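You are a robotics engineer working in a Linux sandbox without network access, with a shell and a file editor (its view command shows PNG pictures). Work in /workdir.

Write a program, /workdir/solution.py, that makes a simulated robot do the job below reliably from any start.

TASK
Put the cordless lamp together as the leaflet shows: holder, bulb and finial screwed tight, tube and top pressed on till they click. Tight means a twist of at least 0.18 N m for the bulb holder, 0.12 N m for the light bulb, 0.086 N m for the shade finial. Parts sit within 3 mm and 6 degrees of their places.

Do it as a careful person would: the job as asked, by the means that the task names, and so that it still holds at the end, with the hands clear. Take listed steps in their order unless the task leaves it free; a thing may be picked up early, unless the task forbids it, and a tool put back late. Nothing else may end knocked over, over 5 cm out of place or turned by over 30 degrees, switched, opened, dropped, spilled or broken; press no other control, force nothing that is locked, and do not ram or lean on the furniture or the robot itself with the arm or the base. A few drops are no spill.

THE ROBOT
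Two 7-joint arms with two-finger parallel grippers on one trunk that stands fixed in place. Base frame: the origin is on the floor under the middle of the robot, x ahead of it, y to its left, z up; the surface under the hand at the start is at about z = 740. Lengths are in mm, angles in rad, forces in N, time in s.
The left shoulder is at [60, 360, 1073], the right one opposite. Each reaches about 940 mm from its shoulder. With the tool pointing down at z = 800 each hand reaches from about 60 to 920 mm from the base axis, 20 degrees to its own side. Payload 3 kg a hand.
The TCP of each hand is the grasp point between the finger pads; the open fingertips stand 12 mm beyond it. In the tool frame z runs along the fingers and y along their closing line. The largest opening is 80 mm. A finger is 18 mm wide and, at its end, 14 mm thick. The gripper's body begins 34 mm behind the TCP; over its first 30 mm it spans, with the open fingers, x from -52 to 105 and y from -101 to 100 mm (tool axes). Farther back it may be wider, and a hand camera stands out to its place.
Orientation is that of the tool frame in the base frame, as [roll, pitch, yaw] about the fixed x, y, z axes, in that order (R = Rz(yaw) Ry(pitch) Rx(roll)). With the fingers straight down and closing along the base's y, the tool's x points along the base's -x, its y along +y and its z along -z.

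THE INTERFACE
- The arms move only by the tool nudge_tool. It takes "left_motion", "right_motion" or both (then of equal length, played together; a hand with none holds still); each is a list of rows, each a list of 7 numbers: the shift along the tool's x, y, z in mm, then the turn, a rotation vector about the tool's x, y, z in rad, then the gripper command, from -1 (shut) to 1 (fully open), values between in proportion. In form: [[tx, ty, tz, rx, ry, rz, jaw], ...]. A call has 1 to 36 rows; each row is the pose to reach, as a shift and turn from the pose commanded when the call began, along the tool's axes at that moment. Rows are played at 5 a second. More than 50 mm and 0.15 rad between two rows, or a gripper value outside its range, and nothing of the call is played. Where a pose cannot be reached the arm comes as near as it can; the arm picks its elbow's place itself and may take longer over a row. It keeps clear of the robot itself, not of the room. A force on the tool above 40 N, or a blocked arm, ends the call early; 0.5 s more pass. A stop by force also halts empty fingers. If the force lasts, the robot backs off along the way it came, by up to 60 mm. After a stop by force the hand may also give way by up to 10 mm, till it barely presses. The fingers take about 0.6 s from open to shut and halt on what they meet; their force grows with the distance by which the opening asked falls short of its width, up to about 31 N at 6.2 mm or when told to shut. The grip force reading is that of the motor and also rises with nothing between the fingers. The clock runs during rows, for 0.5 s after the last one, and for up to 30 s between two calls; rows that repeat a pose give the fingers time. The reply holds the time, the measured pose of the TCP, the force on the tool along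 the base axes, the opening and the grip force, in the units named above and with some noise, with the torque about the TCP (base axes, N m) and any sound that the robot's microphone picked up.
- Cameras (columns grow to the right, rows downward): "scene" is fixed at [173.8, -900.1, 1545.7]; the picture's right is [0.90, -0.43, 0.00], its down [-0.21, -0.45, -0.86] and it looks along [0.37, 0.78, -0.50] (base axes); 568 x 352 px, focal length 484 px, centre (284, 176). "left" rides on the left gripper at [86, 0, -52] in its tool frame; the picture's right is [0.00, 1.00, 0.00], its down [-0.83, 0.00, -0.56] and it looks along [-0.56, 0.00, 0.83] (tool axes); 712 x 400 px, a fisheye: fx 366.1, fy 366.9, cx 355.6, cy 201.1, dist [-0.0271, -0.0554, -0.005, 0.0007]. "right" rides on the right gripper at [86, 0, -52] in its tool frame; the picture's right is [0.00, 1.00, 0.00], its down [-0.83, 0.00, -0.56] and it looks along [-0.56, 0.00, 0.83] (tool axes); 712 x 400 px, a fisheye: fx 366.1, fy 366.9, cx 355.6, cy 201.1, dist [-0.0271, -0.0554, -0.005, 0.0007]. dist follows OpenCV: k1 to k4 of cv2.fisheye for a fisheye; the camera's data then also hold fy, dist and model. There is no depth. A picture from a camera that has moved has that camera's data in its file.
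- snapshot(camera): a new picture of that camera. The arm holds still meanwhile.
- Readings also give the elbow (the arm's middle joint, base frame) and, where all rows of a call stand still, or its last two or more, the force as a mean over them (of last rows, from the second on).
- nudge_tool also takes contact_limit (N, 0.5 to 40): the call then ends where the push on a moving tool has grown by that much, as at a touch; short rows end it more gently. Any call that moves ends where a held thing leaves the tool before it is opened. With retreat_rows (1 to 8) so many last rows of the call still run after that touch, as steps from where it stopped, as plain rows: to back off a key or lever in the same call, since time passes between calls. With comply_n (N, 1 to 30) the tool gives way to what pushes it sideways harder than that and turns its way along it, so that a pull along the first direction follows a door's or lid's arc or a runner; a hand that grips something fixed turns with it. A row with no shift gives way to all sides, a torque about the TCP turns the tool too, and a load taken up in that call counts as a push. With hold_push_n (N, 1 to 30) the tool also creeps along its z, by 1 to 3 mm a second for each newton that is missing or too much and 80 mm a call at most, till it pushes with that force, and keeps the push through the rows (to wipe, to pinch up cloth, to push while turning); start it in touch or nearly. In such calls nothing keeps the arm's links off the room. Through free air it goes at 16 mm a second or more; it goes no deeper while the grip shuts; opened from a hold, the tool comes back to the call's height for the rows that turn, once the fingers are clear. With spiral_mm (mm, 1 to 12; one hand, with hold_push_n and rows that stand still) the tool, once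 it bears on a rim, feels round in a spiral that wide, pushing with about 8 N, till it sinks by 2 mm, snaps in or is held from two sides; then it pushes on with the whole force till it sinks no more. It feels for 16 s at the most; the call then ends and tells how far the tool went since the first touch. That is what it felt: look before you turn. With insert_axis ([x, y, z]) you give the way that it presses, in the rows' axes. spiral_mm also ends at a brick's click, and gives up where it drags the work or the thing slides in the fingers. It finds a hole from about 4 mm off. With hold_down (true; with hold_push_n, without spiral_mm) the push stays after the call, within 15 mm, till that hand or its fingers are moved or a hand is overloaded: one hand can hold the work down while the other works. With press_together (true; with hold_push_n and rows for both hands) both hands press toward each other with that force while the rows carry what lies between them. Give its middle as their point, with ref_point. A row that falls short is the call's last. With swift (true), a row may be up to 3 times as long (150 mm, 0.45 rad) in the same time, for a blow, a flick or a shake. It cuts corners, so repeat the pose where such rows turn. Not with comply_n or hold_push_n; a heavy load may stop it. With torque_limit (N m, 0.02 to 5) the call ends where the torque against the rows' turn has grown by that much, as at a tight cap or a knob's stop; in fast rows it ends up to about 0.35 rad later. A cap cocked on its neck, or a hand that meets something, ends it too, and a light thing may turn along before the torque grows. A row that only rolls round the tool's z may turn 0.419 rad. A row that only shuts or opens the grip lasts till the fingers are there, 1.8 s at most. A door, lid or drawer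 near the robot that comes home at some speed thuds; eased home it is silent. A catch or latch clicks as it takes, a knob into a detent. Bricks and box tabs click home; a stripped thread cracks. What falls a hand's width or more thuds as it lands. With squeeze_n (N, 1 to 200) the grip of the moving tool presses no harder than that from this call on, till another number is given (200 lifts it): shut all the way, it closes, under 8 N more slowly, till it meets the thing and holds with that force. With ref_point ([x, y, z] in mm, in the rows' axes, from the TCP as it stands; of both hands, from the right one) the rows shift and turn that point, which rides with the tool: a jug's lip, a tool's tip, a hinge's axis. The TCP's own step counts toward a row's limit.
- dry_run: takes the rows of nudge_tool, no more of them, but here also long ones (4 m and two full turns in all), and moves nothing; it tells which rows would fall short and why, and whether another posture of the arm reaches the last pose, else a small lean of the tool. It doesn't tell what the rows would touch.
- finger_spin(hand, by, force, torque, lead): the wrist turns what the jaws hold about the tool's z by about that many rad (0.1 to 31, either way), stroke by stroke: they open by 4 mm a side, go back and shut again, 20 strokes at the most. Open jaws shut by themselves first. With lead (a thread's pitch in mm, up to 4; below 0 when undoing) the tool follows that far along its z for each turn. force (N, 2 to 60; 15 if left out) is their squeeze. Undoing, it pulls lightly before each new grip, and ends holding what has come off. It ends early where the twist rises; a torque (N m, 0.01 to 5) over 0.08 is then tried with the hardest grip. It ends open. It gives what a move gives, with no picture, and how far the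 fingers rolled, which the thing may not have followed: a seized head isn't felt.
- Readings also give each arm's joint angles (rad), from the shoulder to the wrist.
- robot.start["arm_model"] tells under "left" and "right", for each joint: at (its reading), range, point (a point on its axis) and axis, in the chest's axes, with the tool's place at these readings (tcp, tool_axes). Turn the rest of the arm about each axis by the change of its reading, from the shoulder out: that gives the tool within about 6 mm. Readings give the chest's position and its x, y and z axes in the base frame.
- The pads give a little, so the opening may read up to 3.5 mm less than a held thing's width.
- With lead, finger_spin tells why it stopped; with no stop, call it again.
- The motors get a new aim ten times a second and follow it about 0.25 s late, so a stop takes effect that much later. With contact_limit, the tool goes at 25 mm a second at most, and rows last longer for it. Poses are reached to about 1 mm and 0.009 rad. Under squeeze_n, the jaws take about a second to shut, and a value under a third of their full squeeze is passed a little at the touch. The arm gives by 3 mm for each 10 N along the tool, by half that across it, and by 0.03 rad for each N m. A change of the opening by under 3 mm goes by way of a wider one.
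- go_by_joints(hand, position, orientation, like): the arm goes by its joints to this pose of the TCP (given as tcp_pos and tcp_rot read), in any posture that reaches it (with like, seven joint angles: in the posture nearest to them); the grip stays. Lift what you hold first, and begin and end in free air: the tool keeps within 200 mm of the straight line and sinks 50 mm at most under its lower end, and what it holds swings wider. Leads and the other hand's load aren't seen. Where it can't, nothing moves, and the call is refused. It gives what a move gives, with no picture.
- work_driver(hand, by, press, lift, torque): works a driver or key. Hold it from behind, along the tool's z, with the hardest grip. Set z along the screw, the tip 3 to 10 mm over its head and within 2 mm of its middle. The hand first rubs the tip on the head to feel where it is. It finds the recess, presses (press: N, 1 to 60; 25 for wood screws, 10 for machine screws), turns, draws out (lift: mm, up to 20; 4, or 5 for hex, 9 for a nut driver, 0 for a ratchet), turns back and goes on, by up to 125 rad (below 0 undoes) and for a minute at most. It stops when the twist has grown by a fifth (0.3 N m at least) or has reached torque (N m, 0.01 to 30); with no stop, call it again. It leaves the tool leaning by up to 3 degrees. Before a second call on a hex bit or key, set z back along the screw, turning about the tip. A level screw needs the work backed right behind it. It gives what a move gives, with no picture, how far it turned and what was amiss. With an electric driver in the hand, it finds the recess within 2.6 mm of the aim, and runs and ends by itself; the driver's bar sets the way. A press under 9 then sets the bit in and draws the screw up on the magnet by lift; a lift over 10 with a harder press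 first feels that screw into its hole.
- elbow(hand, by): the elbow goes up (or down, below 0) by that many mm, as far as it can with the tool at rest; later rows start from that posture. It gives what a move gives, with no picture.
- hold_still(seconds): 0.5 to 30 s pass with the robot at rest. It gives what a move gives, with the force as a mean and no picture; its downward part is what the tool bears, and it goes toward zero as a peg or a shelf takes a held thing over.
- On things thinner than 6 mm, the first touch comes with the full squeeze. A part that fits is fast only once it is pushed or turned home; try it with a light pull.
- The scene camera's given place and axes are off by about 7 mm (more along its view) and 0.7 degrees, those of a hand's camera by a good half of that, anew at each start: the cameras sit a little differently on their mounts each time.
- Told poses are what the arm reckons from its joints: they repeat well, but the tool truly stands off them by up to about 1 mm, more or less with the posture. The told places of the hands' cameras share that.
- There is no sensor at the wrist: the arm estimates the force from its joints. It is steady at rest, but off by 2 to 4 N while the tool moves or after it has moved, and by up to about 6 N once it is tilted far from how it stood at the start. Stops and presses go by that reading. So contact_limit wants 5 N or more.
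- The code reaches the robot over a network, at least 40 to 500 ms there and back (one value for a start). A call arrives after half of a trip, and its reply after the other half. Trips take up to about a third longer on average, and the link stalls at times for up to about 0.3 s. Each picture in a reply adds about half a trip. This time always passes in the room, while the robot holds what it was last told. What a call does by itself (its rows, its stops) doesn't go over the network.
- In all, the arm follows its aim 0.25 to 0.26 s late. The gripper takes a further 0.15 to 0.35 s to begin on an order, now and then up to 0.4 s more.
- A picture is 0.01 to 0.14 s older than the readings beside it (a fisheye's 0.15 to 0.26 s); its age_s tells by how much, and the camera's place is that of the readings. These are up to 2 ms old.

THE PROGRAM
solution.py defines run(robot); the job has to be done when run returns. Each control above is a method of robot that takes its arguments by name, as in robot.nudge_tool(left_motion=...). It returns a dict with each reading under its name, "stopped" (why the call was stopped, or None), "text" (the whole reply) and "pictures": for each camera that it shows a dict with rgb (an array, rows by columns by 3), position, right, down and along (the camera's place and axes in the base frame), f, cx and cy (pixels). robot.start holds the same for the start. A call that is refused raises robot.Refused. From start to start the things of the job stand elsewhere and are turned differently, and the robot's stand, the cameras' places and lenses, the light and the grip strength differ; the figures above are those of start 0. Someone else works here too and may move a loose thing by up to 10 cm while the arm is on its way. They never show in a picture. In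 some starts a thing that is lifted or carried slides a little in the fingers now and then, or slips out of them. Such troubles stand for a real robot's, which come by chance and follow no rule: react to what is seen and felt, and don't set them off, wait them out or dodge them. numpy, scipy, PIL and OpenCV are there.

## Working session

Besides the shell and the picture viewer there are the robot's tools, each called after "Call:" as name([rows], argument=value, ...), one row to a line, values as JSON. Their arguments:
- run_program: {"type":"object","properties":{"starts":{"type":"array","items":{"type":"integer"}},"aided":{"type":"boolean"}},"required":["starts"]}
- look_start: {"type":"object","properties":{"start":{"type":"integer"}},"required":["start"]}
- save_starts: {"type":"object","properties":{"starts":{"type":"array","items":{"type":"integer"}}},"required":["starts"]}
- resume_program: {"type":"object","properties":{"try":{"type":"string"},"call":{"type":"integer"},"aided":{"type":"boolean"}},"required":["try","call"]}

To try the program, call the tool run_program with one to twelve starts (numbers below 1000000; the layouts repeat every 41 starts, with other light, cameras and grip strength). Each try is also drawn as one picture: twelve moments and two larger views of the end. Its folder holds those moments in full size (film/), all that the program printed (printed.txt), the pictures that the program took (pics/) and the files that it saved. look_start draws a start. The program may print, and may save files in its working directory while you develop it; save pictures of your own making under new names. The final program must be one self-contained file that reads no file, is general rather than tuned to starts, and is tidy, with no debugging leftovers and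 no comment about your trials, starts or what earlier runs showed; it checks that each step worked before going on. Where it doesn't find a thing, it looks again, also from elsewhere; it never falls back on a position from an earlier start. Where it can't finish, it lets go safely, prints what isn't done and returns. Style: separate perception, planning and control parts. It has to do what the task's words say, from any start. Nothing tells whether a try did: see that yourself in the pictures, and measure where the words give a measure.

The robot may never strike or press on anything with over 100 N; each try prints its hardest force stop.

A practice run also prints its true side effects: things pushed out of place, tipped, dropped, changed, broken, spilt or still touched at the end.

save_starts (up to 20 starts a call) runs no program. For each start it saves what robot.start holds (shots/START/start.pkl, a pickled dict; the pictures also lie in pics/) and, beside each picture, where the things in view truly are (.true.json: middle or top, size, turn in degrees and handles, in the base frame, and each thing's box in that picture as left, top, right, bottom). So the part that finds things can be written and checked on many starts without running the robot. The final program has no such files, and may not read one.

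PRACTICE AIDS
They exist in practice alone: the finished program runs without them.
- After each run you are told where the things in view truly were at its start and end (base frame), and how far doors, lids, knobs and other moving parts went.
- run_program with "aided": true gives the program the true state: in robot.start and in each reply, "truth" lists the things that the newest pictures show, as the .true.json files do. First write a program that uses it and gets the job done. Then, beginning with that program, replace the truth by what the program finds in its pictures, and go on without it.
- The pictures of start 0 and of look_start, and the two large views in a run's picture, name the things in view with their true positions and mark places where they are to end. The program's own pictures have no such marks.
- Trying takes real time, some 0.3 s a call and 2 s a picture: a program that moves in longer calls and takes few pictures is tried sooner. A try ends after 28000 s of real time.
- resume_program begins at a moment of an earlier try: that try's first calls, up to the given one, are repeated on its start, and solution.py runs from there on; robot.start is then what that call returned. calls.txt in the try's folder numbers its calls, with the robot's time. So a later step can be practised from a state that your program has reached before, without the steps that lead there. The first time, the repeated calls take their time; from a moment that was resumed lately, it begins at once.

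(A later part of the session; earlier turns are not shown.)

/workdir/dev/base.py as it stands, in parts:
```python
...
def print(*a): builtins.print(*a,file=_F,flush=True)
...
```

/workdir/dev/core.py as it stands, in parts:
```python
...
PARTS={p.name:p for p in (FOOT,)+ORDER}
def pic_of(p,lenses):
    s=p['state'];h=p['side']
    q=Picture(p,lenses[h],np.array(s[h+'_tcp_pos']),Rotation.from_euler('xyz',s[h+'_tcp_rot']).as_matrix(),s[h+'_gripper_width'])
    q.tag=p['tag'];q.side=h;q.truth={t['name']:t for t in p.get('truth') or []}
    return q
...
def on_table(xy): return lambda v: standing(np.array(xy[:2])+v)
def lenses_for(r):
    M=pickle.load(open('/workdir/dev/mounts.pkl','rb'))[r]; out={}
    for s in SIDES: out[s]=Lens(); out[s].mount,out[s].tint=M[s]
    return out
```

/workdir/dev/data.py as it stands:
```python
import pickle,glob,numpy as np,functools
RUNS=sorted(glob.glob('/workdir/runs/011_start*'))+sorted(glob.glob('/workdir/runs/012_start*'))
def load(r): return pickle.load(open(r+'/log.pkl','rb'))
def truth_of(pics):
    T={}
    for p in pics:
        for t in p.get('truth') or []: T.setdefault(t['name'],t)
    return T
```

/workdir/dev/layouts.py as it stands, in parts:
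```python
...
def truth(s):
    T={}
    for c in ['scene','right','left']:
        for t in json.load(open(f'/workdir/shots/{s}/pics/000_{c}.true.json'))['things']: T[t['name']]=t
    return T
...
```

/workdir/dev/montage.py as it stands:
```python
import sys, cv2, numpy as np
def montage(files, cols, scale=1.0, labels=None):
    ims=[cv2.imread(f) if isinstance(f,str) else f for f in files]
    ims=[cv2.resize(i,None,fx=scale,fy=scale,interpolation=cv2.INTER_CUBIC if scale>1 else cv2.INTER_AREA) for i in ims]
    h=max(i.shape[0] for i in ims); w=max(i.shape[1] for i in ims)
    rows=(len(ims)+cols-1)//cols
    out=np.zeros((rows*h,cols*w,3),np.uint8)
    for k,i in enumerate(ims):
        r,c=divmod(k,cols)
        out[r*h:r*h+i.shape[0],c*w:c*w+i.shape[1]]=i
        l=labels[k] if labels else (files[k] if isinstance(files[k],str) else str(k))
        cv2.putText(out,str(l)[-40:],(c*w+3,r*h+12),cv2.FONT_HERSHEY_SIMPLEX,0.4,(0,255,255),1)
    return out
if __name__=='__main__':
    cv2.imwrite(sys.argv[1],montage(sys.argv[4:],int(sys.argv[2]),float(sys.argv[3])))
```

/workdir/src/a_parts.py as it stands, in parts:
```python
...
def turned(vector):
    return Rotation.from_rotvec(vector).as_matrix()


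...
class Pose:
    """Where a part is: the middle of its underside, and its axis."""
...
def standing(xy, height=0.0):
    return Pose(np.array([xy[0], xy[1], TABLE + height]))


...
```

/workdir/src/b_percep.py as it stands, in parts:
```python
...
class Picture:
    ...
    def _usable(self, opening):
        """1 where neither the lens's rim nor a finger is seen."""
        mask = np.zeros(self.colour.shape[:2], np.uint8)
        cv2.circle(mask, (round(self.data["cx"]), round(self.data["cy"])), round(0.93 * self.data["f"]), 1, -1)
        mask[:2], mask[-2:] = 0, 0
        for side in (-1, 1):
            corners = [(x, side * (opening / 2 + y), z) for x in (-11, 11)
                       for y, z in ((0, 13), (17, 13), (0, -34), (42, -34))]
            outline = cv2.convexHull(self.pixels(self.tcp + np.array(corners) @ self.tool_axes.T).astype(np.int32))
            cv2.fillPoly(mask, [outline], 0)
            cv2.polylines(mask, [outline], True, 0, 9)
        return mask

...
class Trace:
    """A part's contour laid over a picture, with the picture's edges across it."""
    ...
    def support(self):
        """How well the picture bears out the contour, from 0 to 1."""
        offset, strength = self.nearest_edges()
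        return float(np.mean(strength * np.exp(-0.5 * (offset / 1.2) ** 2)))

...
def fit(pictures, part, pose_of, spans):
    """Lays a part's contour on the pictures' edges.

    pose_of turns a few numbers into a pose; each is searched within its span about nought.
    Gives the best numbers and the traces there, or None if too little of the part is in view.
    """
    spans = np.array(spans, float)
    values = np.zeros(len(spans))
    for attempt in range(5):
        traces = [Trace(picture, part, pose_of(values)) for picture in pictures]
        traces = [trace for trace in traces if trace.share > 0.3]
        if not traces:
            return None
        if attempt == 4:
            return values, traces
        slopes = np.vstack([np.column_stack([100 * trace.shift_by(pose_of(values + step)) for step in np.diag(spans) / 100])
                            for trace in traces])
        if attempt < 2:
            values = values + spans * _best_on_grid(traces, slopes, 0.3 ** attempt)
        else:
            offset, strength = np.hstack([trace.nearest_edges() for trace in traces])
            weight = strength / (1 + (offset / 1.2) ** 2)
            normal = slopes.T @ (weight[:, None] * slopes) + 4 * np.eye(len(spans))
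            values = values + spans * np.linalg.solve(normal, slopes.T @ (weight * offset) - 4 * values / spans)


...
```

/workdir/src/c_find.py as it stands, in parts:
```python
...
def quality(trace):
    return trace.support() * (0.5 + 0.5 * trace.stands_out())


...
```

View /workdir/view/a.png

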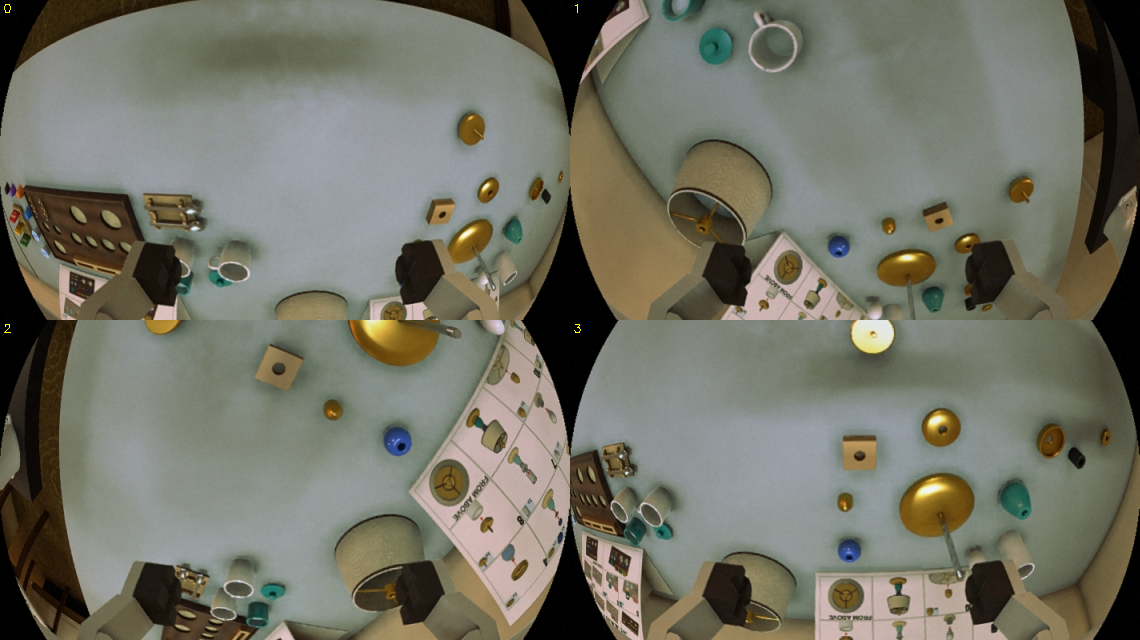

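```bash
cd /workdir && for r in 007 009 010; do echo "== $r"; sed -n '/^def run/,$p' runs/${r}_start13/solution.py | head -70; done; grep -n "spin\|snap\|spiral\|hold_push" runs/009_start13/printed.txt | cut -c1-330 | head -30
```

```text
== 007
def run(robot):
  try:
    L,R=Arm(robot,'left'),Arm(robot,'right')
    F=np.array([678,-50,0.])
    a=L; n='bulb holder'
    TRUTH.setdefault(n,dict(centre=[643,209,756],foot_top_z=[740,772]))
    h,off=pick(a,n,766,-0.9)
    Rp=Rz(-0.5)@DOWN
    c=F-Rp@off
    a.go(c+[0,0,960],Rp); a.go(c+[0,0,892+h+5],Rp); a.snap(n+' near rod')
    r=a.go(c+[0,0,892+h-12],Rp,step=1.5,contact_limit=6); a.snap(n+' touch'); tr(n)
    a.go(a.cp,hold_push_n=8,settle=4); a.snap(n+' push'); tr(n)
    for k in range(4):
        r=a.call('finger_spin',hand='left',by=6.28,force=20,torque=0.25,lead=1.0); a.sync(); a.snap(n+' spun'); tr(n); tr('lamp foot'); tr('gallery dish')
        print(r['text'])
  finally: save()
== 009
def run(robot):
  try:
    L,R=Arm(robot,'left'),Arm(robot,'right')
    F=np.array([678,-50,0.])
    L.jaw=0.2; L.dz(60); L.go(L.cp,Rz(1.0)@DOWN); L.go(L.cp,Rz(-0.5)@DOWN); L.snap('bulb holder placed'); park(L)
    a=R; n='light bulb'
    h,off=pick(a,n,782,-1.3,up=1000)
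    Rp=Rz(0.4)@DOWN
    c=F-Rp@off
    a.go(c+[0,0,1000],Rp); a.go(c+[0,0,914+h+5],Rp); a.snap(n+' near')
    r=a.go(c+[0,0,914+h-14],Rp,step=1.5,contact_limit=6); a.snap(n+' touch'); tr(n)
    for k in range(5):
        r=a.call('finger_spin',hand='right',by=6.28,force=20,torque=0.18,lead=1.5); a.sync(); a.snap(n+' spun'); tr(n); tr('bulb holder')
        if r['stopped']: break
    a.jaw=0.5; a.dz(70); a.go(a.cp,Rp); a.snap(n+' placed')
    n='opal tube'
    h,off=pick(a,n,815,-0.6,up=1060)
    c=F-Rp@off
    a.go(c+[0,0,1060],Rp); a.go(c+[0,0,892+h+5],Rp,step=15); a.snap(n+' near')
    r=a.go(c+[0,0,882+h-3],Rp,step=1.5,contact_limit=6); a.snap(n+' touch'); tr(n)
    for f in (8,12,16,20,25,30):
        a.go(a.cp,hold_push_n=f,settle=6); a.snap(n+' push'); tr(n)
    a.dz(5); a.grip(80); a.dz(60); a.snap(n+' placed'); tr(n)
    n='studded top'
    h,off=pick(a,n,756,0,up=1040)
    c=F-Rp@off
    a.go(c+[0,0,1040],Rp); a.go(c+[0,0,972+h+5],Rp,step=15); a.snap(n+' near')
    r=a.go(c+[0,0,972+h-10],Rp,step=1.5,contact_limit=6); a.snap(n+' touch'); tr(n)
    for f in (8,12,16,20,25,30):
        a.go(a.cp,hold_push_n=f,settle=6); a.snap(n+' push'); tr(n)
    a.dz(5); a.grip(80); a.dz(60); a.snap(n+' placed'); tr(n)
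  finally: save()
== 010
def run(robot):
  try:
    L,R=Arm(robot,'left'),Arm(robot,'right')
    F=np.array([678.6,-50,0.])
    a=R; n='lamp shade'
    a.dz(40)
    TRUTH.setdefault(n,dict(centre=[709,-347,756],foot_top_z=[740,848]))
    TRUTH.setdefault('shade finial',dict(centre=[389,-206,756],foot_top_z=[740,768]))
    Rp=Rz(0.4)@DOWN
    h,off=pick(a,n,847,0,up=1135,open_=50)
    a.snap(n+' held'); tr(n)
    c=F-Rp@off
    a.go(c+[0,0,1135],Rp); a.snap(n+' high'); a.go(c+[0,0,1060],Rp,step=15); a.snap(n+' mid'); a.go(c+[0,0,1035],Rp,step=15); a.snap(n+' near'); tr(n)
    r=a.go(c+[0,0,995],Rp,step=1.5,contact_limit=6); a.snap(n+' touch'); tr(n)
    if a.p[2]>1012:
        a.go(a.cp,hold_push_n=8,spiral_mm=4); a.snap(n+' spiral'); tr(n)
    a.grip(50); a.dz(50); a.sync(); a.snap(n+' placed'); tr(n)
    n='shade finial'
    h,off=pick(a,n,758,0,up=1070)
    c=F-Rp@off
    a.go(c+[0,0,1070],Rp); a.go(c+[0,0,1009+h+5],Rp,step=15); a.snap(n+' near')
    r=a.go(c+[0,0,1009+h-12],Rp,step=1.5,contact_limit=6); a.snap(n+' touch'); tr(n)
    for k in range(7):
        r=a.call('finger_spin',hand='right',by=6.28,force=20,torque=0.13,lead=1.0); a.sync(); a.snap(n+' spun'); tr(n); tr('bulb holder'); tr('studded top'); tr('opal tube'); tr('lamp shade')
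        if r['stopped']: break
    for tq in (0.13,0.16,0.2,0.25,0.3,0.4):
        r=a.call('finger_spin',hand='right',by=2,force=20,torque=tq,lead=1.0); a.sync(); a.snap(n+' spun'); tr(n); tr('bulb holder'); tr('studded top'); tr('opal tube'); tr('lamp shade')
    a.jaw=0.5; a.dz(50); a.go(a.cp,Rp); a.snap(n+' placed')
  finally: save()
16:[301.8] right finger_spin {'hand': 'right', 'by': 6.28, 'force': 20, 'torque': 0.18, 'lead': 1.5} -> [678.6 -50.2 947.4] F [0.0, 0.6, 1.4] T [-0.2, 0.11, 0.05] w 51.1 0.1 None ['fingers rolled: 6.283', 'strokes: 4']
19:[332.8] right finger_spin {'hand': 'right', 'by': 6.28, 'force': 20, 'torque': 0.18, 'lead': 1.5} -> [678.2 -50.4 944.7] F [-0.6, 0.9, 0.9] T [-0.42, -0.03, 0.04] w 51.1 0.0 None ['fingers rolled: 6.283', 'strokes: 4']
22:[359.9] right finger_spin {'hand': 'right', 'by': 6.28, 'force': 20, 'torque': 0.18, 'lead': 1.5} -> [678.4 -50.7 943. ] F [0.6, -2.4, -0.1] T [0.15, 0.23, 0.04] w 50.9 0.1 the twist at the wrist rose to the torque asked for ['fingers rolled: 2.705', 'strokes: 4', 'stopped: the twist at the wrist rose to the torque asked for'
35:[383.4] right go [677.61 -50.16 954.3 ] {'contact_limit': 6} -> [677.9 -50.4 957.4] F [2.1, -0.9, 0.3] T [-0.24, 0.2, 0.18] w 49.2 41.3 stopped in row 14 (right hand): the force on the tool changed by as much as was asked; the commanded pose now lies on the row's line, as far along as the tool got ['heard: snap', "stopped in 
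37:[385.6] right go [677.9 -50.4 957.4] {'hold_push_n': 8} -> [678.  -50.3 957.4] F [-0.4, -2.5, 7.9] T [-0.29, 0.41, 0.19] w 49.2 41.1 None []
39:[387.9] right go [678.  -50.3 957.4] {'hold_push_n': 12} -> [678.  -50.3 957.3] F [-1.6, -3.0, 11.2] T [-0.33, 0.42, 0.18] w 49.2 40.8 None []
41:[390.1] right go [678.  -50.3 957.3] {'hold_push_n': 16} -> [678.1 -50.2 957.3] F [-3.2, -3.2, 15.1] T [-0.35, 0.38, 0.19] w 49.2 41.0 None []
43:[392.3] right go [678.1 -50.2 957.3] {'hold_push_n': 20} -> [678.3 -50.1 957.3] F [-5.7, -4.0, 19.7] T [-0.38, 0.37, 0.2] w 49.2 41.0 None []
45:[394.5] right go [678.3 -50.1 957.3] {'hold_push_n': 25} -> [678.4 -50.1 957.3] F [-5.0, -4.0, 23.5] T [-0.33, 0.36, 0.18] w 49.2 41.0 None []
47:[396.7] right go [678.4 -50.1 957.3] {'hold_push_n': 30} -> [678.9 -50.1 957.1] F [-7.4, -4.9, 29.4] T [-0.28, 0.27, 0.19] w 49.2 40.6 None []
63:[423.1] right go [677.6 -50.2 980.9] {'hold_push_n': 8} -> [678.2 -49.9 980.5] F [-1.5, -1.5, 8.2] T [-0.21, 0.07, 0.11] w 50.5 40.7 None []
65:[425.2] right go [678.2 -49.9 980.5] {'hold_push_n': 12} -> [678.2 -50.3 979.3] F [-0.2, -1.9, 12.2] T [-0.48, 0.22, 0.14] w 50.5 40.0 None ['heard: snap']
67:[427.4] right go [678.2 -50.3 979.3] {'hold_push_n': 16} -> [678.3 -50.3 979.3] F [-1.9, -1.9, 15.2] T [-0.51, 0.19, 0.09] w 50.5 40.9 None []
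69:[429.6] right go [678.3 -50.3 979.3] {'hold_push_n': 20} -> [678.4 -50.2 979.3] F [-3.5, -4.0, 19.7] T [-0.38, 0.21, 0.06] w 50.5 41.0 None []
71:[431.8] right go [678.4 -50.2 979.3] {'hold_push_n': 25} -> [678.5 -50.2 979.2] F [-3.5, -5.0, 23.9] T [-0.2, 0.15, 0.08] w 50.5 41.1 None []
73:[434.0] right go [678.5 -50.2 979.2] {'hold_push_n': 30} -> [678.4 -50.  978.8] F [-4.0, -4.5, 29.0] T [-0.21, 0.35, 0.11] w 50.5 40.7 None []
```

```bash
cd /workdir && grep -h "finger_spin\|TRUTH bulb holder" runs/007_start13/printed.txt | cut -c1-260 | head -12; grep -h "finger_spin\|TRUTH shade finial" runs/010_start13/printed.txt | cut -c1-400 | sed -n '1,40p' | cut -c1-20,60-330; grep -h "spiral" runs/00[56]_start13/printed.txt | cut -c1-600 | head -3; python3 - <<'EOF'
import pickle
L=pickle.load(open('/workdir/runs/012_start19/log.pkl','rb'))
print({k:(v if k!='text' else '...') for k,v in L[20]['state'].items()})
print({k:v for k,v in L[20].items() if k not in('rgb','state','truth')})
EOF
```

```text
   TRUTH bulb holder [678.0, -50.0, 902.0] [886.0, 918.0] yaw -49.0 tilt 0
   TRUTH bulb holder [678.0, -50.0, 902.0] [886.0, 918.0] yaw -49.0 tilt 0
[161.2] left finger_spin {'hand': 'left', 'by': 6.28, 'force': 20, 'torque': 0.25, 'lead': 1.0} -> [678.1 -50.2 911.6] F [-1.6, -0.9, -0.7] T [0.14, -0.3, 0.01] w 42.6 0.0 None ['fingers rolled: 6.283', 'strokes: 3']
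   TRUTH bulb holder [678.0, -50.0, 901.0] [885.0, 917.0] yaw -49.0 tilt 0
[189.9] left finger_spin {'hand': 'left', 'by': 6.28, 'force': 20, 'torque': 0.25, 'lead': 1.0} -> [678.1 -49.8 909.8] F [-1.6, 0.1, 0.7] T [-0.01, -0.15, 0.05] w 42.6 0.1 None ['fingers rolled: 6.283', 'strokes: 3']
   TRUTH bulb holder [678.0, -50.0, 899.0] [883.0, 915.0] yaw -49.0 tilt 0
[218.2] left finger_spin {'hand': 'left', 'by': 6.28, 'force': 20, 'torque': 0.25, 'lead': 1.0} -> [677.7 -50.  909. ] F [-0.9, -1.4, -1.3] T [0.26, -0.19, -0.08] w 42.6 0.1 None ['fingers rolled: 6.283', 'strokes: 3']
   TRUTH bulb holder [678.0, -50.0, 898.0] [882.0, 914.0] yaw -49.0 tilt 0
[240.5] left finger_spin {'hand': 'left', 'by': 6.28, 'force': 20, 'torque': 0.25, 'lead': 1.0} -> [678.1 -50.2 909.3] F [-0.8, -1.3, 0.2] T [0.06, -0.25, 0.09] w 42.6 0.2 the twist at the wrist rose to the torque asked for ['fingers rolled: 0.035', 'strokes: 
   TRUTH bulb holder [678.0, -50.0, 898.0] [882.0, 914.0] yaw -58.0 tilt 0
   TRUTH shade finia0] yaw -78.0 tilt 0
[516.3] right fingerrce': 20, 'torque': 0.13, 'lead': 1.0} -> [ 678.3  -50.  1022.4] F [1.1, 0.5, -0.4] T [-0.22, 0.08, 0.13] w 37.0 0.1 None ['fingers rolled: 6.283', 'strokes: 4']
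   TRUTH shade finia0] yaw -78.0 tilt 0
[546.8] right fingerrce': 20, 'torque': 0.13, 'lead': 1.0} -> [ 679.2  -49.5 1021.6] F [1.0, -1.3, 0.5] T [0.01, 0.1, 0.09] w 37.0 0.1 None ['fingers rolled: 6.283', 'strokes: 4']
   TRUTH shade finia0] yaw -79.0 tilt 0
[576.6] right fingerrce': 20, 'torque': 0.13, 'lead': 1.0} -> [ 678.9  -49.9 1020.1] F [2.2, -1.0, 0.6] T [-0.13, 0.28, 0.13] w 35.9 0.0 None ['fingers rolled: 6.283', 'strokes: 4']
   TRUTH shade finia0] yaw -80.0 tilt 0
[606.7] right fingerrce': 20, 'torque': 0.13, 'lead': 1.0} -> [ 678.8  -50.  1019.2] F [1.7, -2.5, -0.2] T [0.07, 0.3, 0.24] w 37.0 0.1 None ['fingers rolled: 6.283', 'strokes: 4']
   TRUTH shade finia0] yaw -81.0 tilt 0
[636.5] right fingerrce': 20, 'torque': 0.13, 'lead': 1.0} -> [ 679.   -50.  1018.5] F [0.0, -1.6, 0.9] T [-0.06, -0.06, 0.12] w 36.9 0.0 None ['fingers rolled: 6.283', 'strokes: 4']
   TRUTH shade finia0] yaw -82.0 tilt 0
[666.0] right fingerrce': 20, 'torque': 0.13, 'lead': 1.0} -> [ 679.3  -50.  1017.7] F [-1.1, -0.8, -0.2] T [-0.12, -0.07, 0.03] w 35.9 0.0 None ['fingers rolled: 6.283', 'strokes: 4']
   TRUTH shade finia0] yaw -82.0 tilt 0
[678.5] right fingerrce': 20, 'torque': 0.13, 'lead': 1.0} -> [ 679.4  -49.8 1017.8] F [0.7, -0.5, -0.4] T [-0.11, 0.08, 0.18] w 36.9 0.1 the twist at the wrist rose to the torque asked for ['fingers rolled: 0.035', 'strokes: 2', 'stopped: the twist at the wrist rose to the torque asked for
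   TRUTH shade finia0] yaw -93.0 tilt 0
[690.9] right finger': 20, 'torque': 0.13, 'lead': 1.0} -> [ 679.7  -49.8 1017.7] F [1.2, -1.8, 1.6] T [0.06, 0.09, 0.18] w 35.9 0.0 the twist at the wrist rose to the torque asked for ['fingers rolled: 0.035', 'strokes: 2', 'stopped: the twist at the wrist rose to the torque asked for']
   TRUTH shade finia0] yaw -95.0 tilt 0
[703.5] right finger': 20, 'torque': 0.16, 'lead': 1.0} -> [ 679.8  -49.8 1017.6] F [1.3, 0.1, 0.1] T [-0.17, 0.28, 0.05] w 35.9 0.0 the twist at the wrist rose to the torque asked for ['fingers rolled: 0.035', 'strokes: 2', 'stopped: the twist at the wrist rose to the torque asked for']
   TRUTH shade finia0] yaw -98.0 tilt 0
[716.5] right finger': 20, 'torque': 0.2, 'lead': 1.0} -> [ 679.6  -49.8 1017.6] F [-0.6, -1.3, 0.0] T [0.04, 0.01, 0.18] w 36.1 0.0 the twist at the wrist rose to the torque asked for ['fingers rolled: 0.035', 'strokes: 2', 'stopped: the twist at the wrist rose to the torque asked for']
   TRUTH shade finia0] yaw -98.0 tilt 0
[735.4] right finger': 20, 'torque': 0.25, 'lead': 1.0} -> [ 678.9  -50.  1017.7] F [1.2, -0.6, -0.2] T [-0.24, 0.2, 0.03] w 36.5 0.1 None ['fingers rolled: 2.007', 'strokes: 2']
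   TRUTH shade finia0] yaw -100.0 tilt 0
[760.2] right finger': 20, 'torque': 0.3, 'lead': 1.0} -> [ 679.   -49.6 1017.8] F [0.0, -1.9, 0.5] T [-0.21, 0.04, 0.09] w 37.0 0.1 None ['fingers rolled: 2.007', 'strokes: 2']
   TRUTH shade finia0] yaw -102.0 tilt 0
[784.4] right finger': 20, 'torque': 0.4, 'lead': 1.0} -> [ 679.2  -49.6 1018.2] F [0.3, -1.5, 0.2] T [-0.01, 0.14, 0.0] w 36.9 0.0 None ['fingers rolled: 2.007', 'strokes: 3']
   TRUTH shade finia0] yaw -103.0 tilt 0
{'stopped': None, 'text': '...', 'clock': 51.7, 'left_tcp_pos': [688.5, 191.4, 784.0], 'left_tcp_rot': [-3.137, 0.004, 3.138], 'left_force': [-1.2, 0.6, -2.3], 'left_torque': [0.1, -0.17, -0.1], 'left_gripper_width': 56.1, 'left_grasp_force': 32.7, 'left_joint angles': [-0.031, 0.757, 0.309, 1.785, -0.346, 0.648, 0.471], 'left_elbow': [335.1, 343.2, 1248.1], 'right_tcp_pos': [399.9, -329.0, 1051.4], 'right_tcp_rot': [-3.14, 0.002, -3.141], 'right_force': [-1.6, 0.3, -1.9], 'right_torque': [-0.15, -0.23, 0.1], 'right_gripper_width': 80.0, 'right_grasp_force': 0.1, 'right_joint angles': [0.393, -0.661, -0.288, 2.719, -0.204, 1.072, 0.262], 'right_elbow': [-53.0, -432.1, 1370.9], 'chest position': [0.0, -0.2, 1072.9], 'chest axes': [[1.0, 0.0, 0.0], [0.0, 1.0, 0.0], [0.0, 0.0, 1.0]], 'arm_model': {'left': {'at': [0.0829, -0.41731, 0.11065, 2.51083, 0.05236, 1.0465, 0.15795], 'range': [[-2.86234, 2.86234], [-1.72788, 1.72788], [-2.86234, 2.86234], [0.10472, 3.03687], [-2.86234, 2.86234], [-0.57596, 3.12414], [-3.64774, 2.07694]], 'point': [[60.0, 360.0, 0.0], [60.0, 360.0, 0.0], [-67.7, 370.6, 288.9], [6.3, 355.3, 322.1], [374.6, 292.2, 201.2], [374.6, 292.2, 201.2], [461.5, 278.3, 94.2]], 'axis': [[0.0, 0.0, -1.0], [0.0829, 0.9966, 0.0], [0.404, -0.0336, -0.9141], [0.1829, 0.9821, 0.0448], [-0.8548, 0.1364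, 0.5007], [0.1573, 0.9876, -0.0005], [0.0002, 0.0005, 1.0]], 'slides': [False, False, False, False, False, False, False], 'tcp': [461.5, 278.3, -5.8], 'tool_axes': [[-1.0, 0.0, 0.0002], [0.0, 1.0, -0.0005], [-0.0002, -0.0005, -1.0]]}, 'right': {'at': [0.2433, 0.05306, 0.08884, 2.20121, -0.00611, 0.88733, 0.33632], 'range': [[-2.86234, 2.86234], [-1.72788, 1.72788], [-2.86234, 2.86234], [0.10472, 3.03687], [-2.86234, 2.86234], [-0.57596, 3.12414], [-3.64774, 2.07694]], 'point': [[60.0, -360.0, 0.0], [60.0, -360.0, 0.0], [76.3, -356.0, 315.6], [154.2, -329.1, 311.2], [484.6, -214.2, 132.7], [484.6, -214.2, 132.7], [567.7, -185.2, 25.8]], 'axis': [[0.0, 0.0, 1.0], [-0.2409, 0.9706, 0.0], [0.0515, 0.0128, 0.9986], [-0.326, 0.9454, 0.0047], [0.7322, 0.2556, -0.6313], [-0.3296, 0.9441, 0.0], [0.0002, 0.0001, -1.0]], 'slides': [False, False, False, False, False, False, False], 'tcp': [567.8, -185.2, -74.2], 'tool_axes': [[-1.0, 0.0004, -0.0002], [0.0004, 1.0, 0.0001], [0.0002, 0.0001, -1.0]]}}, "left joints allow a turn about the tool's z of": [4.538, -2.269], "right joints allow a turn about the tool's z of": [2.967, -4.712], 'taken': '', 'left_mean force': [-1.33, 1.77, -0.89], 'right_mean force': [0.07, 0.47, -1.31], 'stopped in row 6 (left hand)': "the force on the tool changed by as much as was asked; the commanded pose now lies on the row's line, as far along as the tool got"}
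{'position': array([601.7, 192.3, 836.2]), 'right': array([ 0.0035,  1.    , -0.0021]), 'down': array([ 0.8257, -0.0017,  0.5641]), 'along': array([ 0.5641, -0.0037, -0.8257]), 'f': 366.1, 'cx': 355.6, 'cy': 201.1, 'fy': 366.9, 'dist': array([-0.0271, -0.0554, -0.005 ,  0.0007]), 'model': 'fisheye', 'age_s': 0.205, 'tag': 'pear vase back', 'side': 'left'}
```

```bash
cd /workdir && cat dev/slides.py | head -30; cat > dev/t10.py <<'EOF'
from core import *
def tool_of(p):
    s=p['state'];h=p['side']; return np.array(s[h+'_tcp_pos']),Rotation.from_euler('xyz',s[h+'_tcp_rot']).as_matrix()
def cam(p): return np.array(p['position']),np.array([p['right'],p['down'],p['along']]).T
def slid(tcp,R,base,axis):
    def f(v):
        T=turned([0,v[2],0]); return Pose(tcp+R@(T@base+[v[0],0,v[1]]),R@T@axis)
    return f
rows=[];ims=[];lab=[]
for r in RUNS:
    L=load(r); lenses=lenses_for(r); CT={}
    for p in L:
        if p['tag']=='start' and p['side']!='scene':
            t,R=tool_of(p); c,C=cam(p); CT[p['side']]=(C.T@(t-c),C.T@R)
    for p in L:
        n,_,k=p['tag'].rpartition(' ')
        if k not in('gripped','lifted','carried','back') or p['state'][p['side']+'_gripper_width']<5: continue
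        q=pic_of(p,lenses); c,C=cam(p); tcp=c+C@CT[p['side']][0]; R=C@CT[p['side']][1]; part=PARTS[n]
        t=q.truth.get(n)
        if t is None: continue
        tt=R.T@(np.array(t['centre'])-tcp)
        if k=='gripped':
            res=fit([q],part,on_table(tcp),[4,4]); 
            if res is None: print('none',n); base=None; continue
            pose=res[1][0].pose; base=R.T@(pose.base-tcp); axis=R.T@pose.axis; t0=tt
            v0=fit([q],part,slid(tcp,R,base,axis),[3,3,0.05])[0]
            rows.append((list(PARTS).index(n),0,base[0]-tt[0],base[1],0,0,0,0,quality(res[1][0]),res[1][0].share))
        elif base is not None:
            res=fit([q],part,slid(tcp,R,base,axis),[4,8,0.1]); v=res[0]-v0
            rows.append((list(PARTS).index(n),1,v[0],v[1],np.degrees(v[2]),tt[0]-t0[0],tt[2]-t0[2],t['tilt'],quality(res[1][0]),res[1][0].share))
            if abs(tt[2]-t0[2])>2 or t['tilt']>1 or abs(v[1])>2 or abs(v[2])>0.04: print(r[-8:],p['tag'],np.array(rows[-1][2:]))
A=np.array(rows)
for i,n in enumerate(PARTS):
    a=A[(A[:,0]==i)&(A[:,1]==0)]; b=A[(A[:,0]==i)&(A[:,1]==1)&(abs(A[:,6])<2)&(A[:,7]<=1)]
    if len(a): print('%-13s'%n,'grip mean',a[:,2:4].mean(0),'sd',a[:,2:4].std(0),'q',np.percentile(a[:,8],[0,50]),'share %.2f'%a[:,9].min(),'| rms',np.sqrt((b[:,2:5]**2).mean(0)),'max',abs(b[:,2:5]).max(0),'q',np.percentile(b[:,8],[0,50]))
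EOF
python3 dev/t10.py
```

```text
import sys,pickle,numpy as np,glob
from scipy.spatial.transform import Rotation as Rot
np.set_printoptions(precision=1,suppress=True)
for d in sys.argv[1:]:
    L=pickle.load(open(d+'/log.pkl','rb')); ref=None
    for i,p in enumerate(L):
        *n,ph=p['tag'].split(); n=' '.join(n)
        if ph not in('gripped','lifted','carried','back','left'): continue
        t=[t for t in p['truth'] if t['name']==n]
        s=p['state']; h=p['side']
        if not t: print(d,i,n,ph,'not seen',s[h+'_gripper_width']); continue
        t=t[0]; R=Rot.from_euler('xyz',s[h+'_tcp_rot']).as_matrix(); q=R.T@(np.array(t['centre'])-s[h+'_tcp_pos'])
        if ph=='gripped': ref=q; w0=s[h+'_gripper_width']; print('   ',d[-2:],n,'w',w0,s[h+'_grasp_force'],q) if '-v' in sys.argv else 0
        elif ph=='left':
            if t['tilt']>1: print(d,i,n,ph,t['centre'],t['tilt'])
        elif np.abs(q-ref).max()>1.8 or t['tilt']>1: print(d,i,n,ph,q-ref,'tilt',t['tilt'],'w',w0,s[h+'_gripper_width'],t['centre'])
1_start0 light bulb carried [ 1.07 -0.08 -3.14 -0.94  0.64  0.    0.51  0.42]Traceback (most recent call last):
  File "/workdir/dev/t10.py", line 29, in <module>
    res=fit([q],part,slid(tcp,R,base,axis),[4,8,0.1]); v=res[0]-v0
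                                                         ~~~^^^
TypeError: 'NoneType' object is not subscriptable
```

```bash
cd /workdir && cat > dev/t11.py <<'EOF'
from core import *
ims=[];lab=[];done=set()
for r in RUNS[10:]:
    L=load(r); lenses=lenses_for(r)
    for p in L:
        n,_,k=p['tag'].rpartition(' ')
        if k!='gripped' or n in done: continue
        done.add(n); q=pic_of(p,lenses)
        t=Trace(q,PARTS[n],standing(q.tcp))
        im=(255*(p['rgb'][...,::-1]/255.)**0.7).astype('u1').copy()
        cs,_=cv2.findContours(q.usable,cv2.RETR_LIST,cv2.CHAIN_APPROX_NONE); cv2.drawContours(im,cs,-1,(0,255,0),1)
        for px,o in zip(t.pixels,t.outer): cv2.circle(im,tuple(np.rint(px).astype(int)),1,(255,0,255) if o else (255,255,0),-1)
        ims.append(im[:,156:556]); lab.append(n+' %.2f %.2f'%(t.share,t.support()))
cv2.imwrite('view/a.png',montage(ims,4,1,lab))
EOF
python3 dev/t11.py
```

```text
(no output)
```

View /workdir/view/a.png

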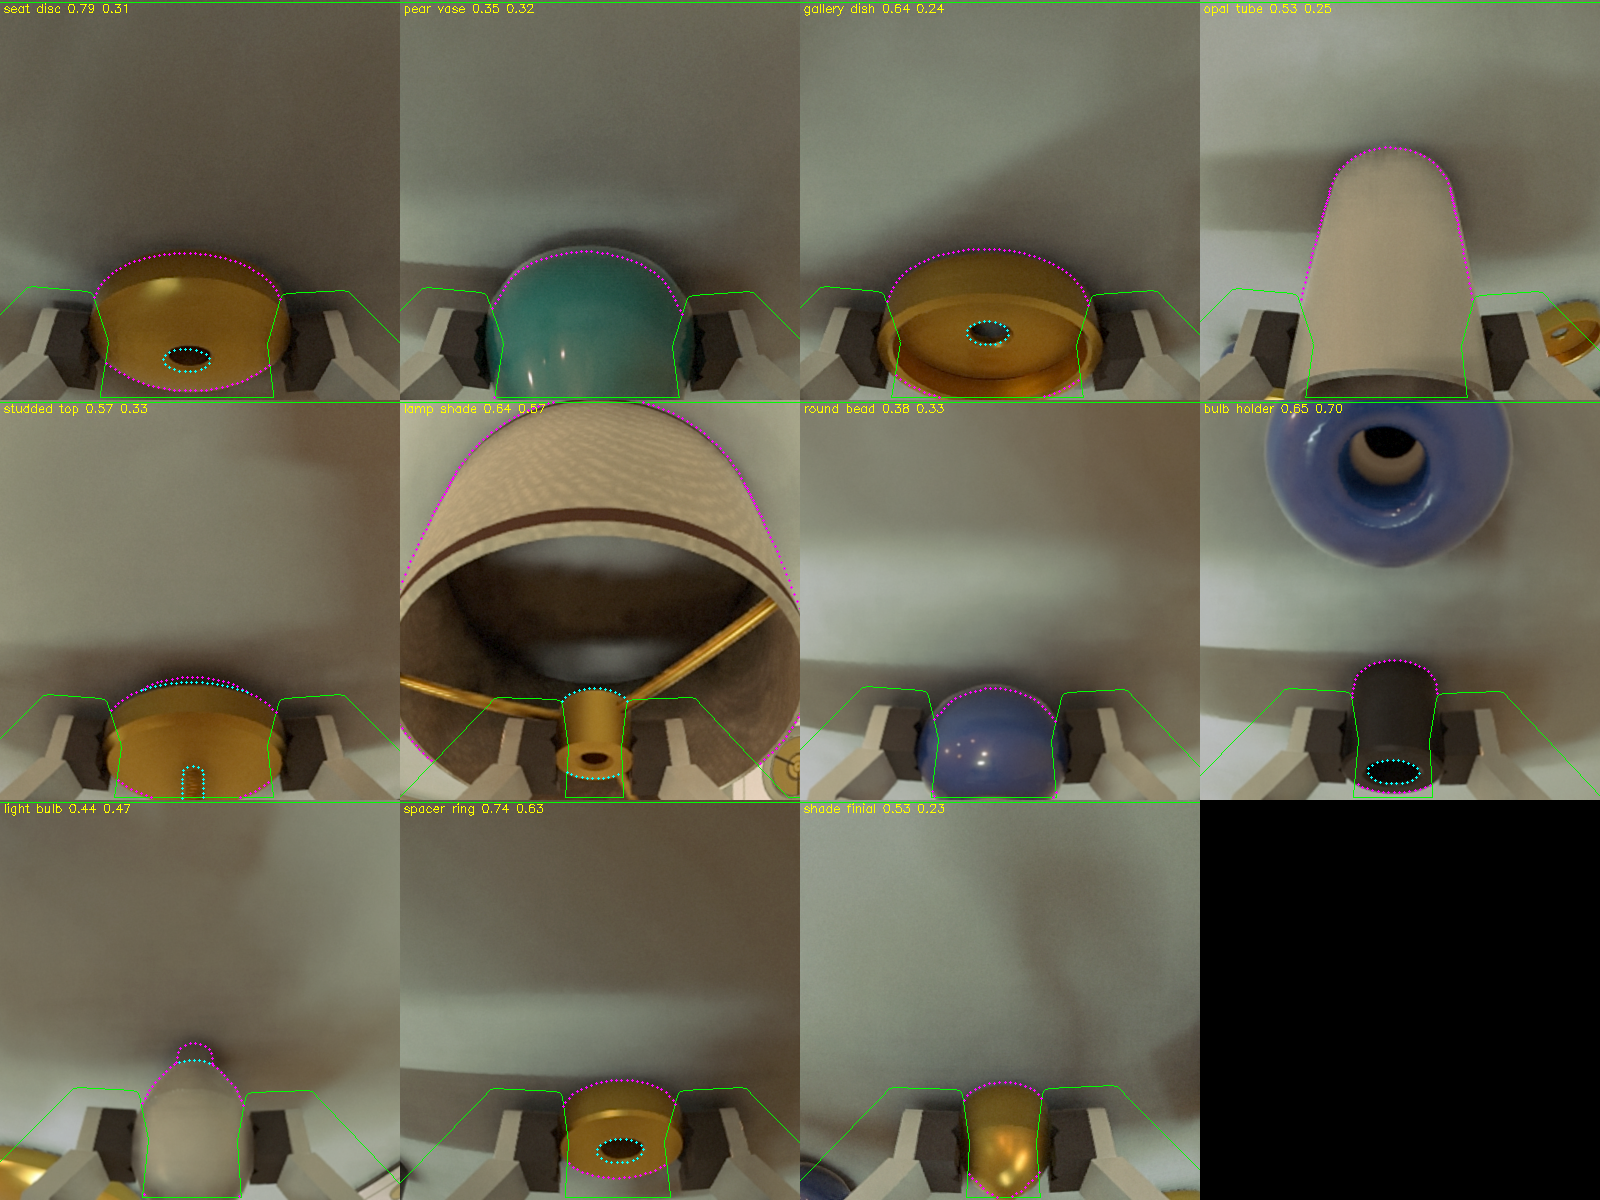

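```bash
cd /workdir && python3 dev/slides.py runs/011_start* runs/012_start* | cut -c6-130; python3 - <<'EOF'
import sys; sys.path.insert(0,'dev')
from data import *
print([(r[-2:],sum(p['tag'].endswith('gripped') for p in load(r))) for r in RUNS])
EOF
```

```text
011_start0 31 shade finial lifted [-22.2 -51.7 217.7] tilt 90 w 22.9 0.0 [562.0, -80.0, 752.0]
011_start0 32 shade finial left [562.0, -80.0, 752.0] 90
011_start2 33 round bead back [0.1 0.5 1.2] tilt 5 w 39.9 39.2 [722.0, 516.0, 775.0]
011_start8 33 gallery dish back [-0.1  0.4  6.4] tilt 0 w 57.4 57.4 [614.0, 295.0, 761.0]
012_start12 13 seat disc lifted [-0.1 -0.1  3.3] tilt 1 w 51.0 50.7 [590.0, 86.0, 950.0]
012_start12 14 seat disc carried [ 0.2 -0.4  3.1] tilt 0 w 51.0 50.7 [608.0, 72.0, 950.0]
012_start12 15 seat disc back [-0.3  0.3  3.4] tilt 0 w 51.0 50.7 [590.0, 86.0, 764.0]
012_start19 33 bulb holder lifted [-33.1  67.1 196.8] tilt 90 w 26.9 0.0 [627.0, 205.0, 754.0]
012_start19 34 bulb holder left [627.0, 205.0, 754.0] 90
012_start43 30 round bead back [ 0.1  0.5 -1.3] tilt 3 w 39.7 39.2 [723.0, 516.0, 778.0]
[('t0', 6), ('t1', 6), ('t2', 6), ('t3', 6), ('t4', 5), ('t5', 6), ('t6', 6), ('t7', 5), ('t8', 6), ('t9', 5), ('10', 6), ('11', 7), ('12', 7), ('14', 8), ('15', 9), ('16', 6), ('17', 6), ('18', 8), ('19', 8), ('41', 6), ('42', 6), ('43', 8)]
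```

```bash
cd /workdir && sed -i 's/trace.share > 0.3\]/trace.share > 0.2]/' src/b_percep.py && python3 - <<'EOF'
s=open('src/b_percep.py').read()
s=s.replace('''            corners = [(x, side * (opening / 2 + y), z) for x in (-11, 11)
                       for y, z in ((0, 13), (17, 13), (0, -34), (42, -34))]''','''            corners = [(x, side * (opening / 2 + y), z) for x in (-10, 10)
                       for y, z in ((2, 12), (16, 12), (4, -34), (42, -34))]''')
s=s.replace("cv2.polylines(mask, [outline], True, 0, 9)","cv2.polylines(mask, [outline], True, 0, 5)")
open('src/b_percep.py','w').write(s)
s=open('dev/t10.py').read()
s=s.replace("T=turned([0,v[2],0]); return Pose(tcp+R@(T@base+[v[0],0,v[1]]),R@T@axis)","return Pose(tcp+R@(base+[0,0,v[0]]),R@axis)")
s=s.replace("res=fit([q],part,on_table(tcp),[4,4]); ","res=fit([q],part,on_table(tcp),[1e-3,2]); ")
s=s.replace("[3,3,0.05])[0]","[3])[0]").replace("[4,8,0.1]); v=res[0]-v0","[8]); v=[res[0][0],res[0][0]-v0[0],0]")
s=s.replace("base[0]-tt[0],base[1]","v0[0],base[1]").replace("abs(v[1])>2 or","abs(v[1])>1.2 or")
open('dev/t10.py','w').write(s)
EOF
python3 dev/t10.py
```

```text
1_start0 round bead lifted [ 0.12 -1.44  0.   -1.03  0.11  0.    0.23  0.38]
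1_start0 round bead carried [ 0.14 -1.42  0.   -0.22 -0.66  0.    0.18  0.36]
1_start1 gallery dish back [ 1.    1.24  0.   -0.2   1.2   0.    0.67  0.82]
1_start1 pear vase lifted [2.68 2.65 0.   0.78 0.27 0.   0.26 0.47]
1_start1 pear vase carried [2.78 2.75 0.   0.4  0.33 0.   0.24 0.48]
1_start2 round bead back [ 3.03  2.87  0.   -0.22  1.35  5.    0.21  0.51]
1_start2 pear vase lifted [ 2.39  2.84  0.    0.77 -0.2   0.    0.22  0.54]
1_start3 pear vase back [-1.46 -1.35  0.    0.9   0.3   0.    0.28  0.47]
1_start3 lamp shade carried [ 4.23  1.85  0.   -0.12 -0.07  0.    0.36  0.74]
1_start4 pear vase lifted [ 3.42  2.98  0.    0.18 -0.27  0.    0.25  0.54]
1_start5 round bead back [-2.71 -2.51  0.   -0.46 -0.15  0.    0.26  0.52]
1_start6 round bead back [-1.65 -1.47  0.    0.18 -0.09  1.    0.33  0.55]
1_start7 lamp shade carried [ 2.92  2.63  0.   -0.64  0.27  0.    0.46  0.69]
1_start8 gallery dish back [7.26 7.34 0.   0.31 6.7  0.   0.56 0.9 ]
_start10 seat disc lifted [ 2.26  2.19  0.   -0.91  0.78  0.    0.41  0.9 ]
_start10 seat disc back [ 2.69  2.63  0.   -0.58  0.4   0.    0.36  0.92]
_start10 pear vase lifted [ 0.42  1.93  0.   -0.39 -0.28  0.    0.31  0.49]
_start10 pear vase carried [ 0.37  1.88  0.   -0.3  -0.42  0.    0.35  0.48]
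_start10 lamp shade lifted [ 3.19  3.35  0.   -0.49  0.31  0.    0.43  0.72]
_start10 lamp shade carried [ 3.22  3.38  0.   -0.58 -0.68  0.    0.44  0.72]
_start10 lamp shade back [ 2.61  2.77  0.   -0.36  0.11  0.    0.44  0.71]
_start11 lamp shade lifted [-1.53 -1.87  0.   -0.89  0.21  0.    0.25  0.66]
_start12 seat disc lifted [2.52 2.41 0.   0.36 3.03 1.   0.36 0.87]
_start12 seat disc carried [2.97 2.86 0.   0.33 2.9  0.   0.48 0.87]
_start12 seat disc back [ 3.74  3.62  0.   -0.22  3.53  0.    0.37  0.87]
_start14 pear vase lifted [-0.97 -2.79  0.   -0.03  0.16  0.    0.28  0.49]
_start14 pear vase carried [-1.49 -3.31  0.   -0.1   0.08  0.    0.28  0.49]
_start14 pear vase back [-0.82 -2.64  0.   -0.18 -0.49  0.    0.3   0.49]
_start14 round bead carried [-1.85 -1.95  0.   -0.51 -0.37  0.    0.16  0.55]
_start14 round bead back [-2.04 -2.15  0.    0.26  0.32  0.    0.23  0.52]
_start15 round bead lifted [1.15 1.47 0.   0.31 0.   0.   0.29 0.68]
_start15 round bead carried [ 1.16  1.48  0.   -0.56 -0.54  0.    0.25  0.68]
_start16 round bead lifted [-2.37 -2.12  0.    0.16 -0.53  0.    0.22  0.53]
_start16 round bead carried [-2.51 -2.26  0.    0.15 -0.56  0.    0.23  0.52]
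_start16 round bead back [-2.22 -1.97  0.    0.94  0.03  0.    0.24  0.53]
_start19 pear vase back [2.94 2.91 0.   0.18 0.03 0.   0.24 0.58]
_start19 round bead back [-1.57 -1.6   0.   -0.09  0.22  0.    0.16  0.49]
_start41 round bead lifted [ 1.37  1.61  0.   -0.77  0.17  0.    0.19  0.52]
_start41 round bead carried [ 1.54  1.79  0.   -0.65 -0.45  0.    0.16  0.53]
_start43 pear vase lifted [ 1.26  2.14  0.    0.16 -0.08  0.    0.32  0.59]
_start43 round bead back [-1.46 -1.66  0.   -0.05 -1.15  3.    0.18  0.53]
_start43 bulb holder back [ 1.29  1.27  0.   -0.24  0.99  1.    0.64  0.85]
seat disc     grip mean [-0.13 -0.14] sd [0.42 0.76] q [0.18 0.46] share 0.81 | rms [0.73 0.6  0.  ] max [2.69 2.63 0.  ] q [0.21 0.5 ]
pear vase     grip mean [-0.32 -0.11] sd [0.81 0.63] q [0.16 0.26] share 0.42 | rms [1.15 1.42 0.  ] max [3.42 3.31 0.  ] q [0.22 0.33]
spacer ring   grip mean [-0.28 -0.02] sd [0.25 0.59] q [0.22 0.61] share 0.79 | rms [0.3  0.17 0.  ] max [0.89 0.39 0.  ] q [0.33 0.56]
round bead    grip mean [0.12 0.27] sd [0.51 0.54] q [0.17 0.2 ] share 0.38 | rms [1.25 1.28 0.  ] max [2.71 2.51 0.  ] q [0.14 0.22]
gallery dish  grip mean [-0.64 -0.5 ] sd [0.54 0.68] q [0.2  0.36] share 0.68 | rms [0.87 0.28 0.  ] max [1.74 1.24 0.  ] q [0.2  0.47]
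bulb holder   grip mean [-0.11 -0.1 ] sd [0.17 0.36] q [0.22 0.48] share 0.53 | rms [0.37 0.25 0.  ] max [1.29 1.27 0.  ] q [0.25 0.61]
light bulb    grip mean [-0.28  0.39] sd [0.55 0.53] q [0.18 0.29] share 0.48 | rms [0.8  0.29 0.  ] max [1.57 0.76 0.  ] q [0.24 0.41]
opal tube     grip mean [-1.15  0.27] sd [1.08 0.43] q [0.31 0.39] share 0.57 | rms [1.78 0.41 0.  ] max [2.97 0.88 0.  ] q [0.36 0.59]
studded top   grip mean [0.14 0.32] sd [0.37 0.44] q [0.23 0.38] share 0.55 | rms [0.38 0.3  0.  ] max [0.93 0.71 0.  ] q [0.28 0.43]
lamp shade    grip mean [0.03 0.42] sd [0.89 0.6 ] q [0.26 0.51] share 0.64 | rms [1.38 0.97 0.  ] max [4.23 3.38 0.  ] q [0.25 0.54]
shade finial  grip mean [-0.36 -0.05] sd [0.58 0.34] q [0.24 0.58] share 0.75 | rms [0.87 0.2  0.  ] max [2.27 0.58 0.  ] q [0.24 0.59]
```

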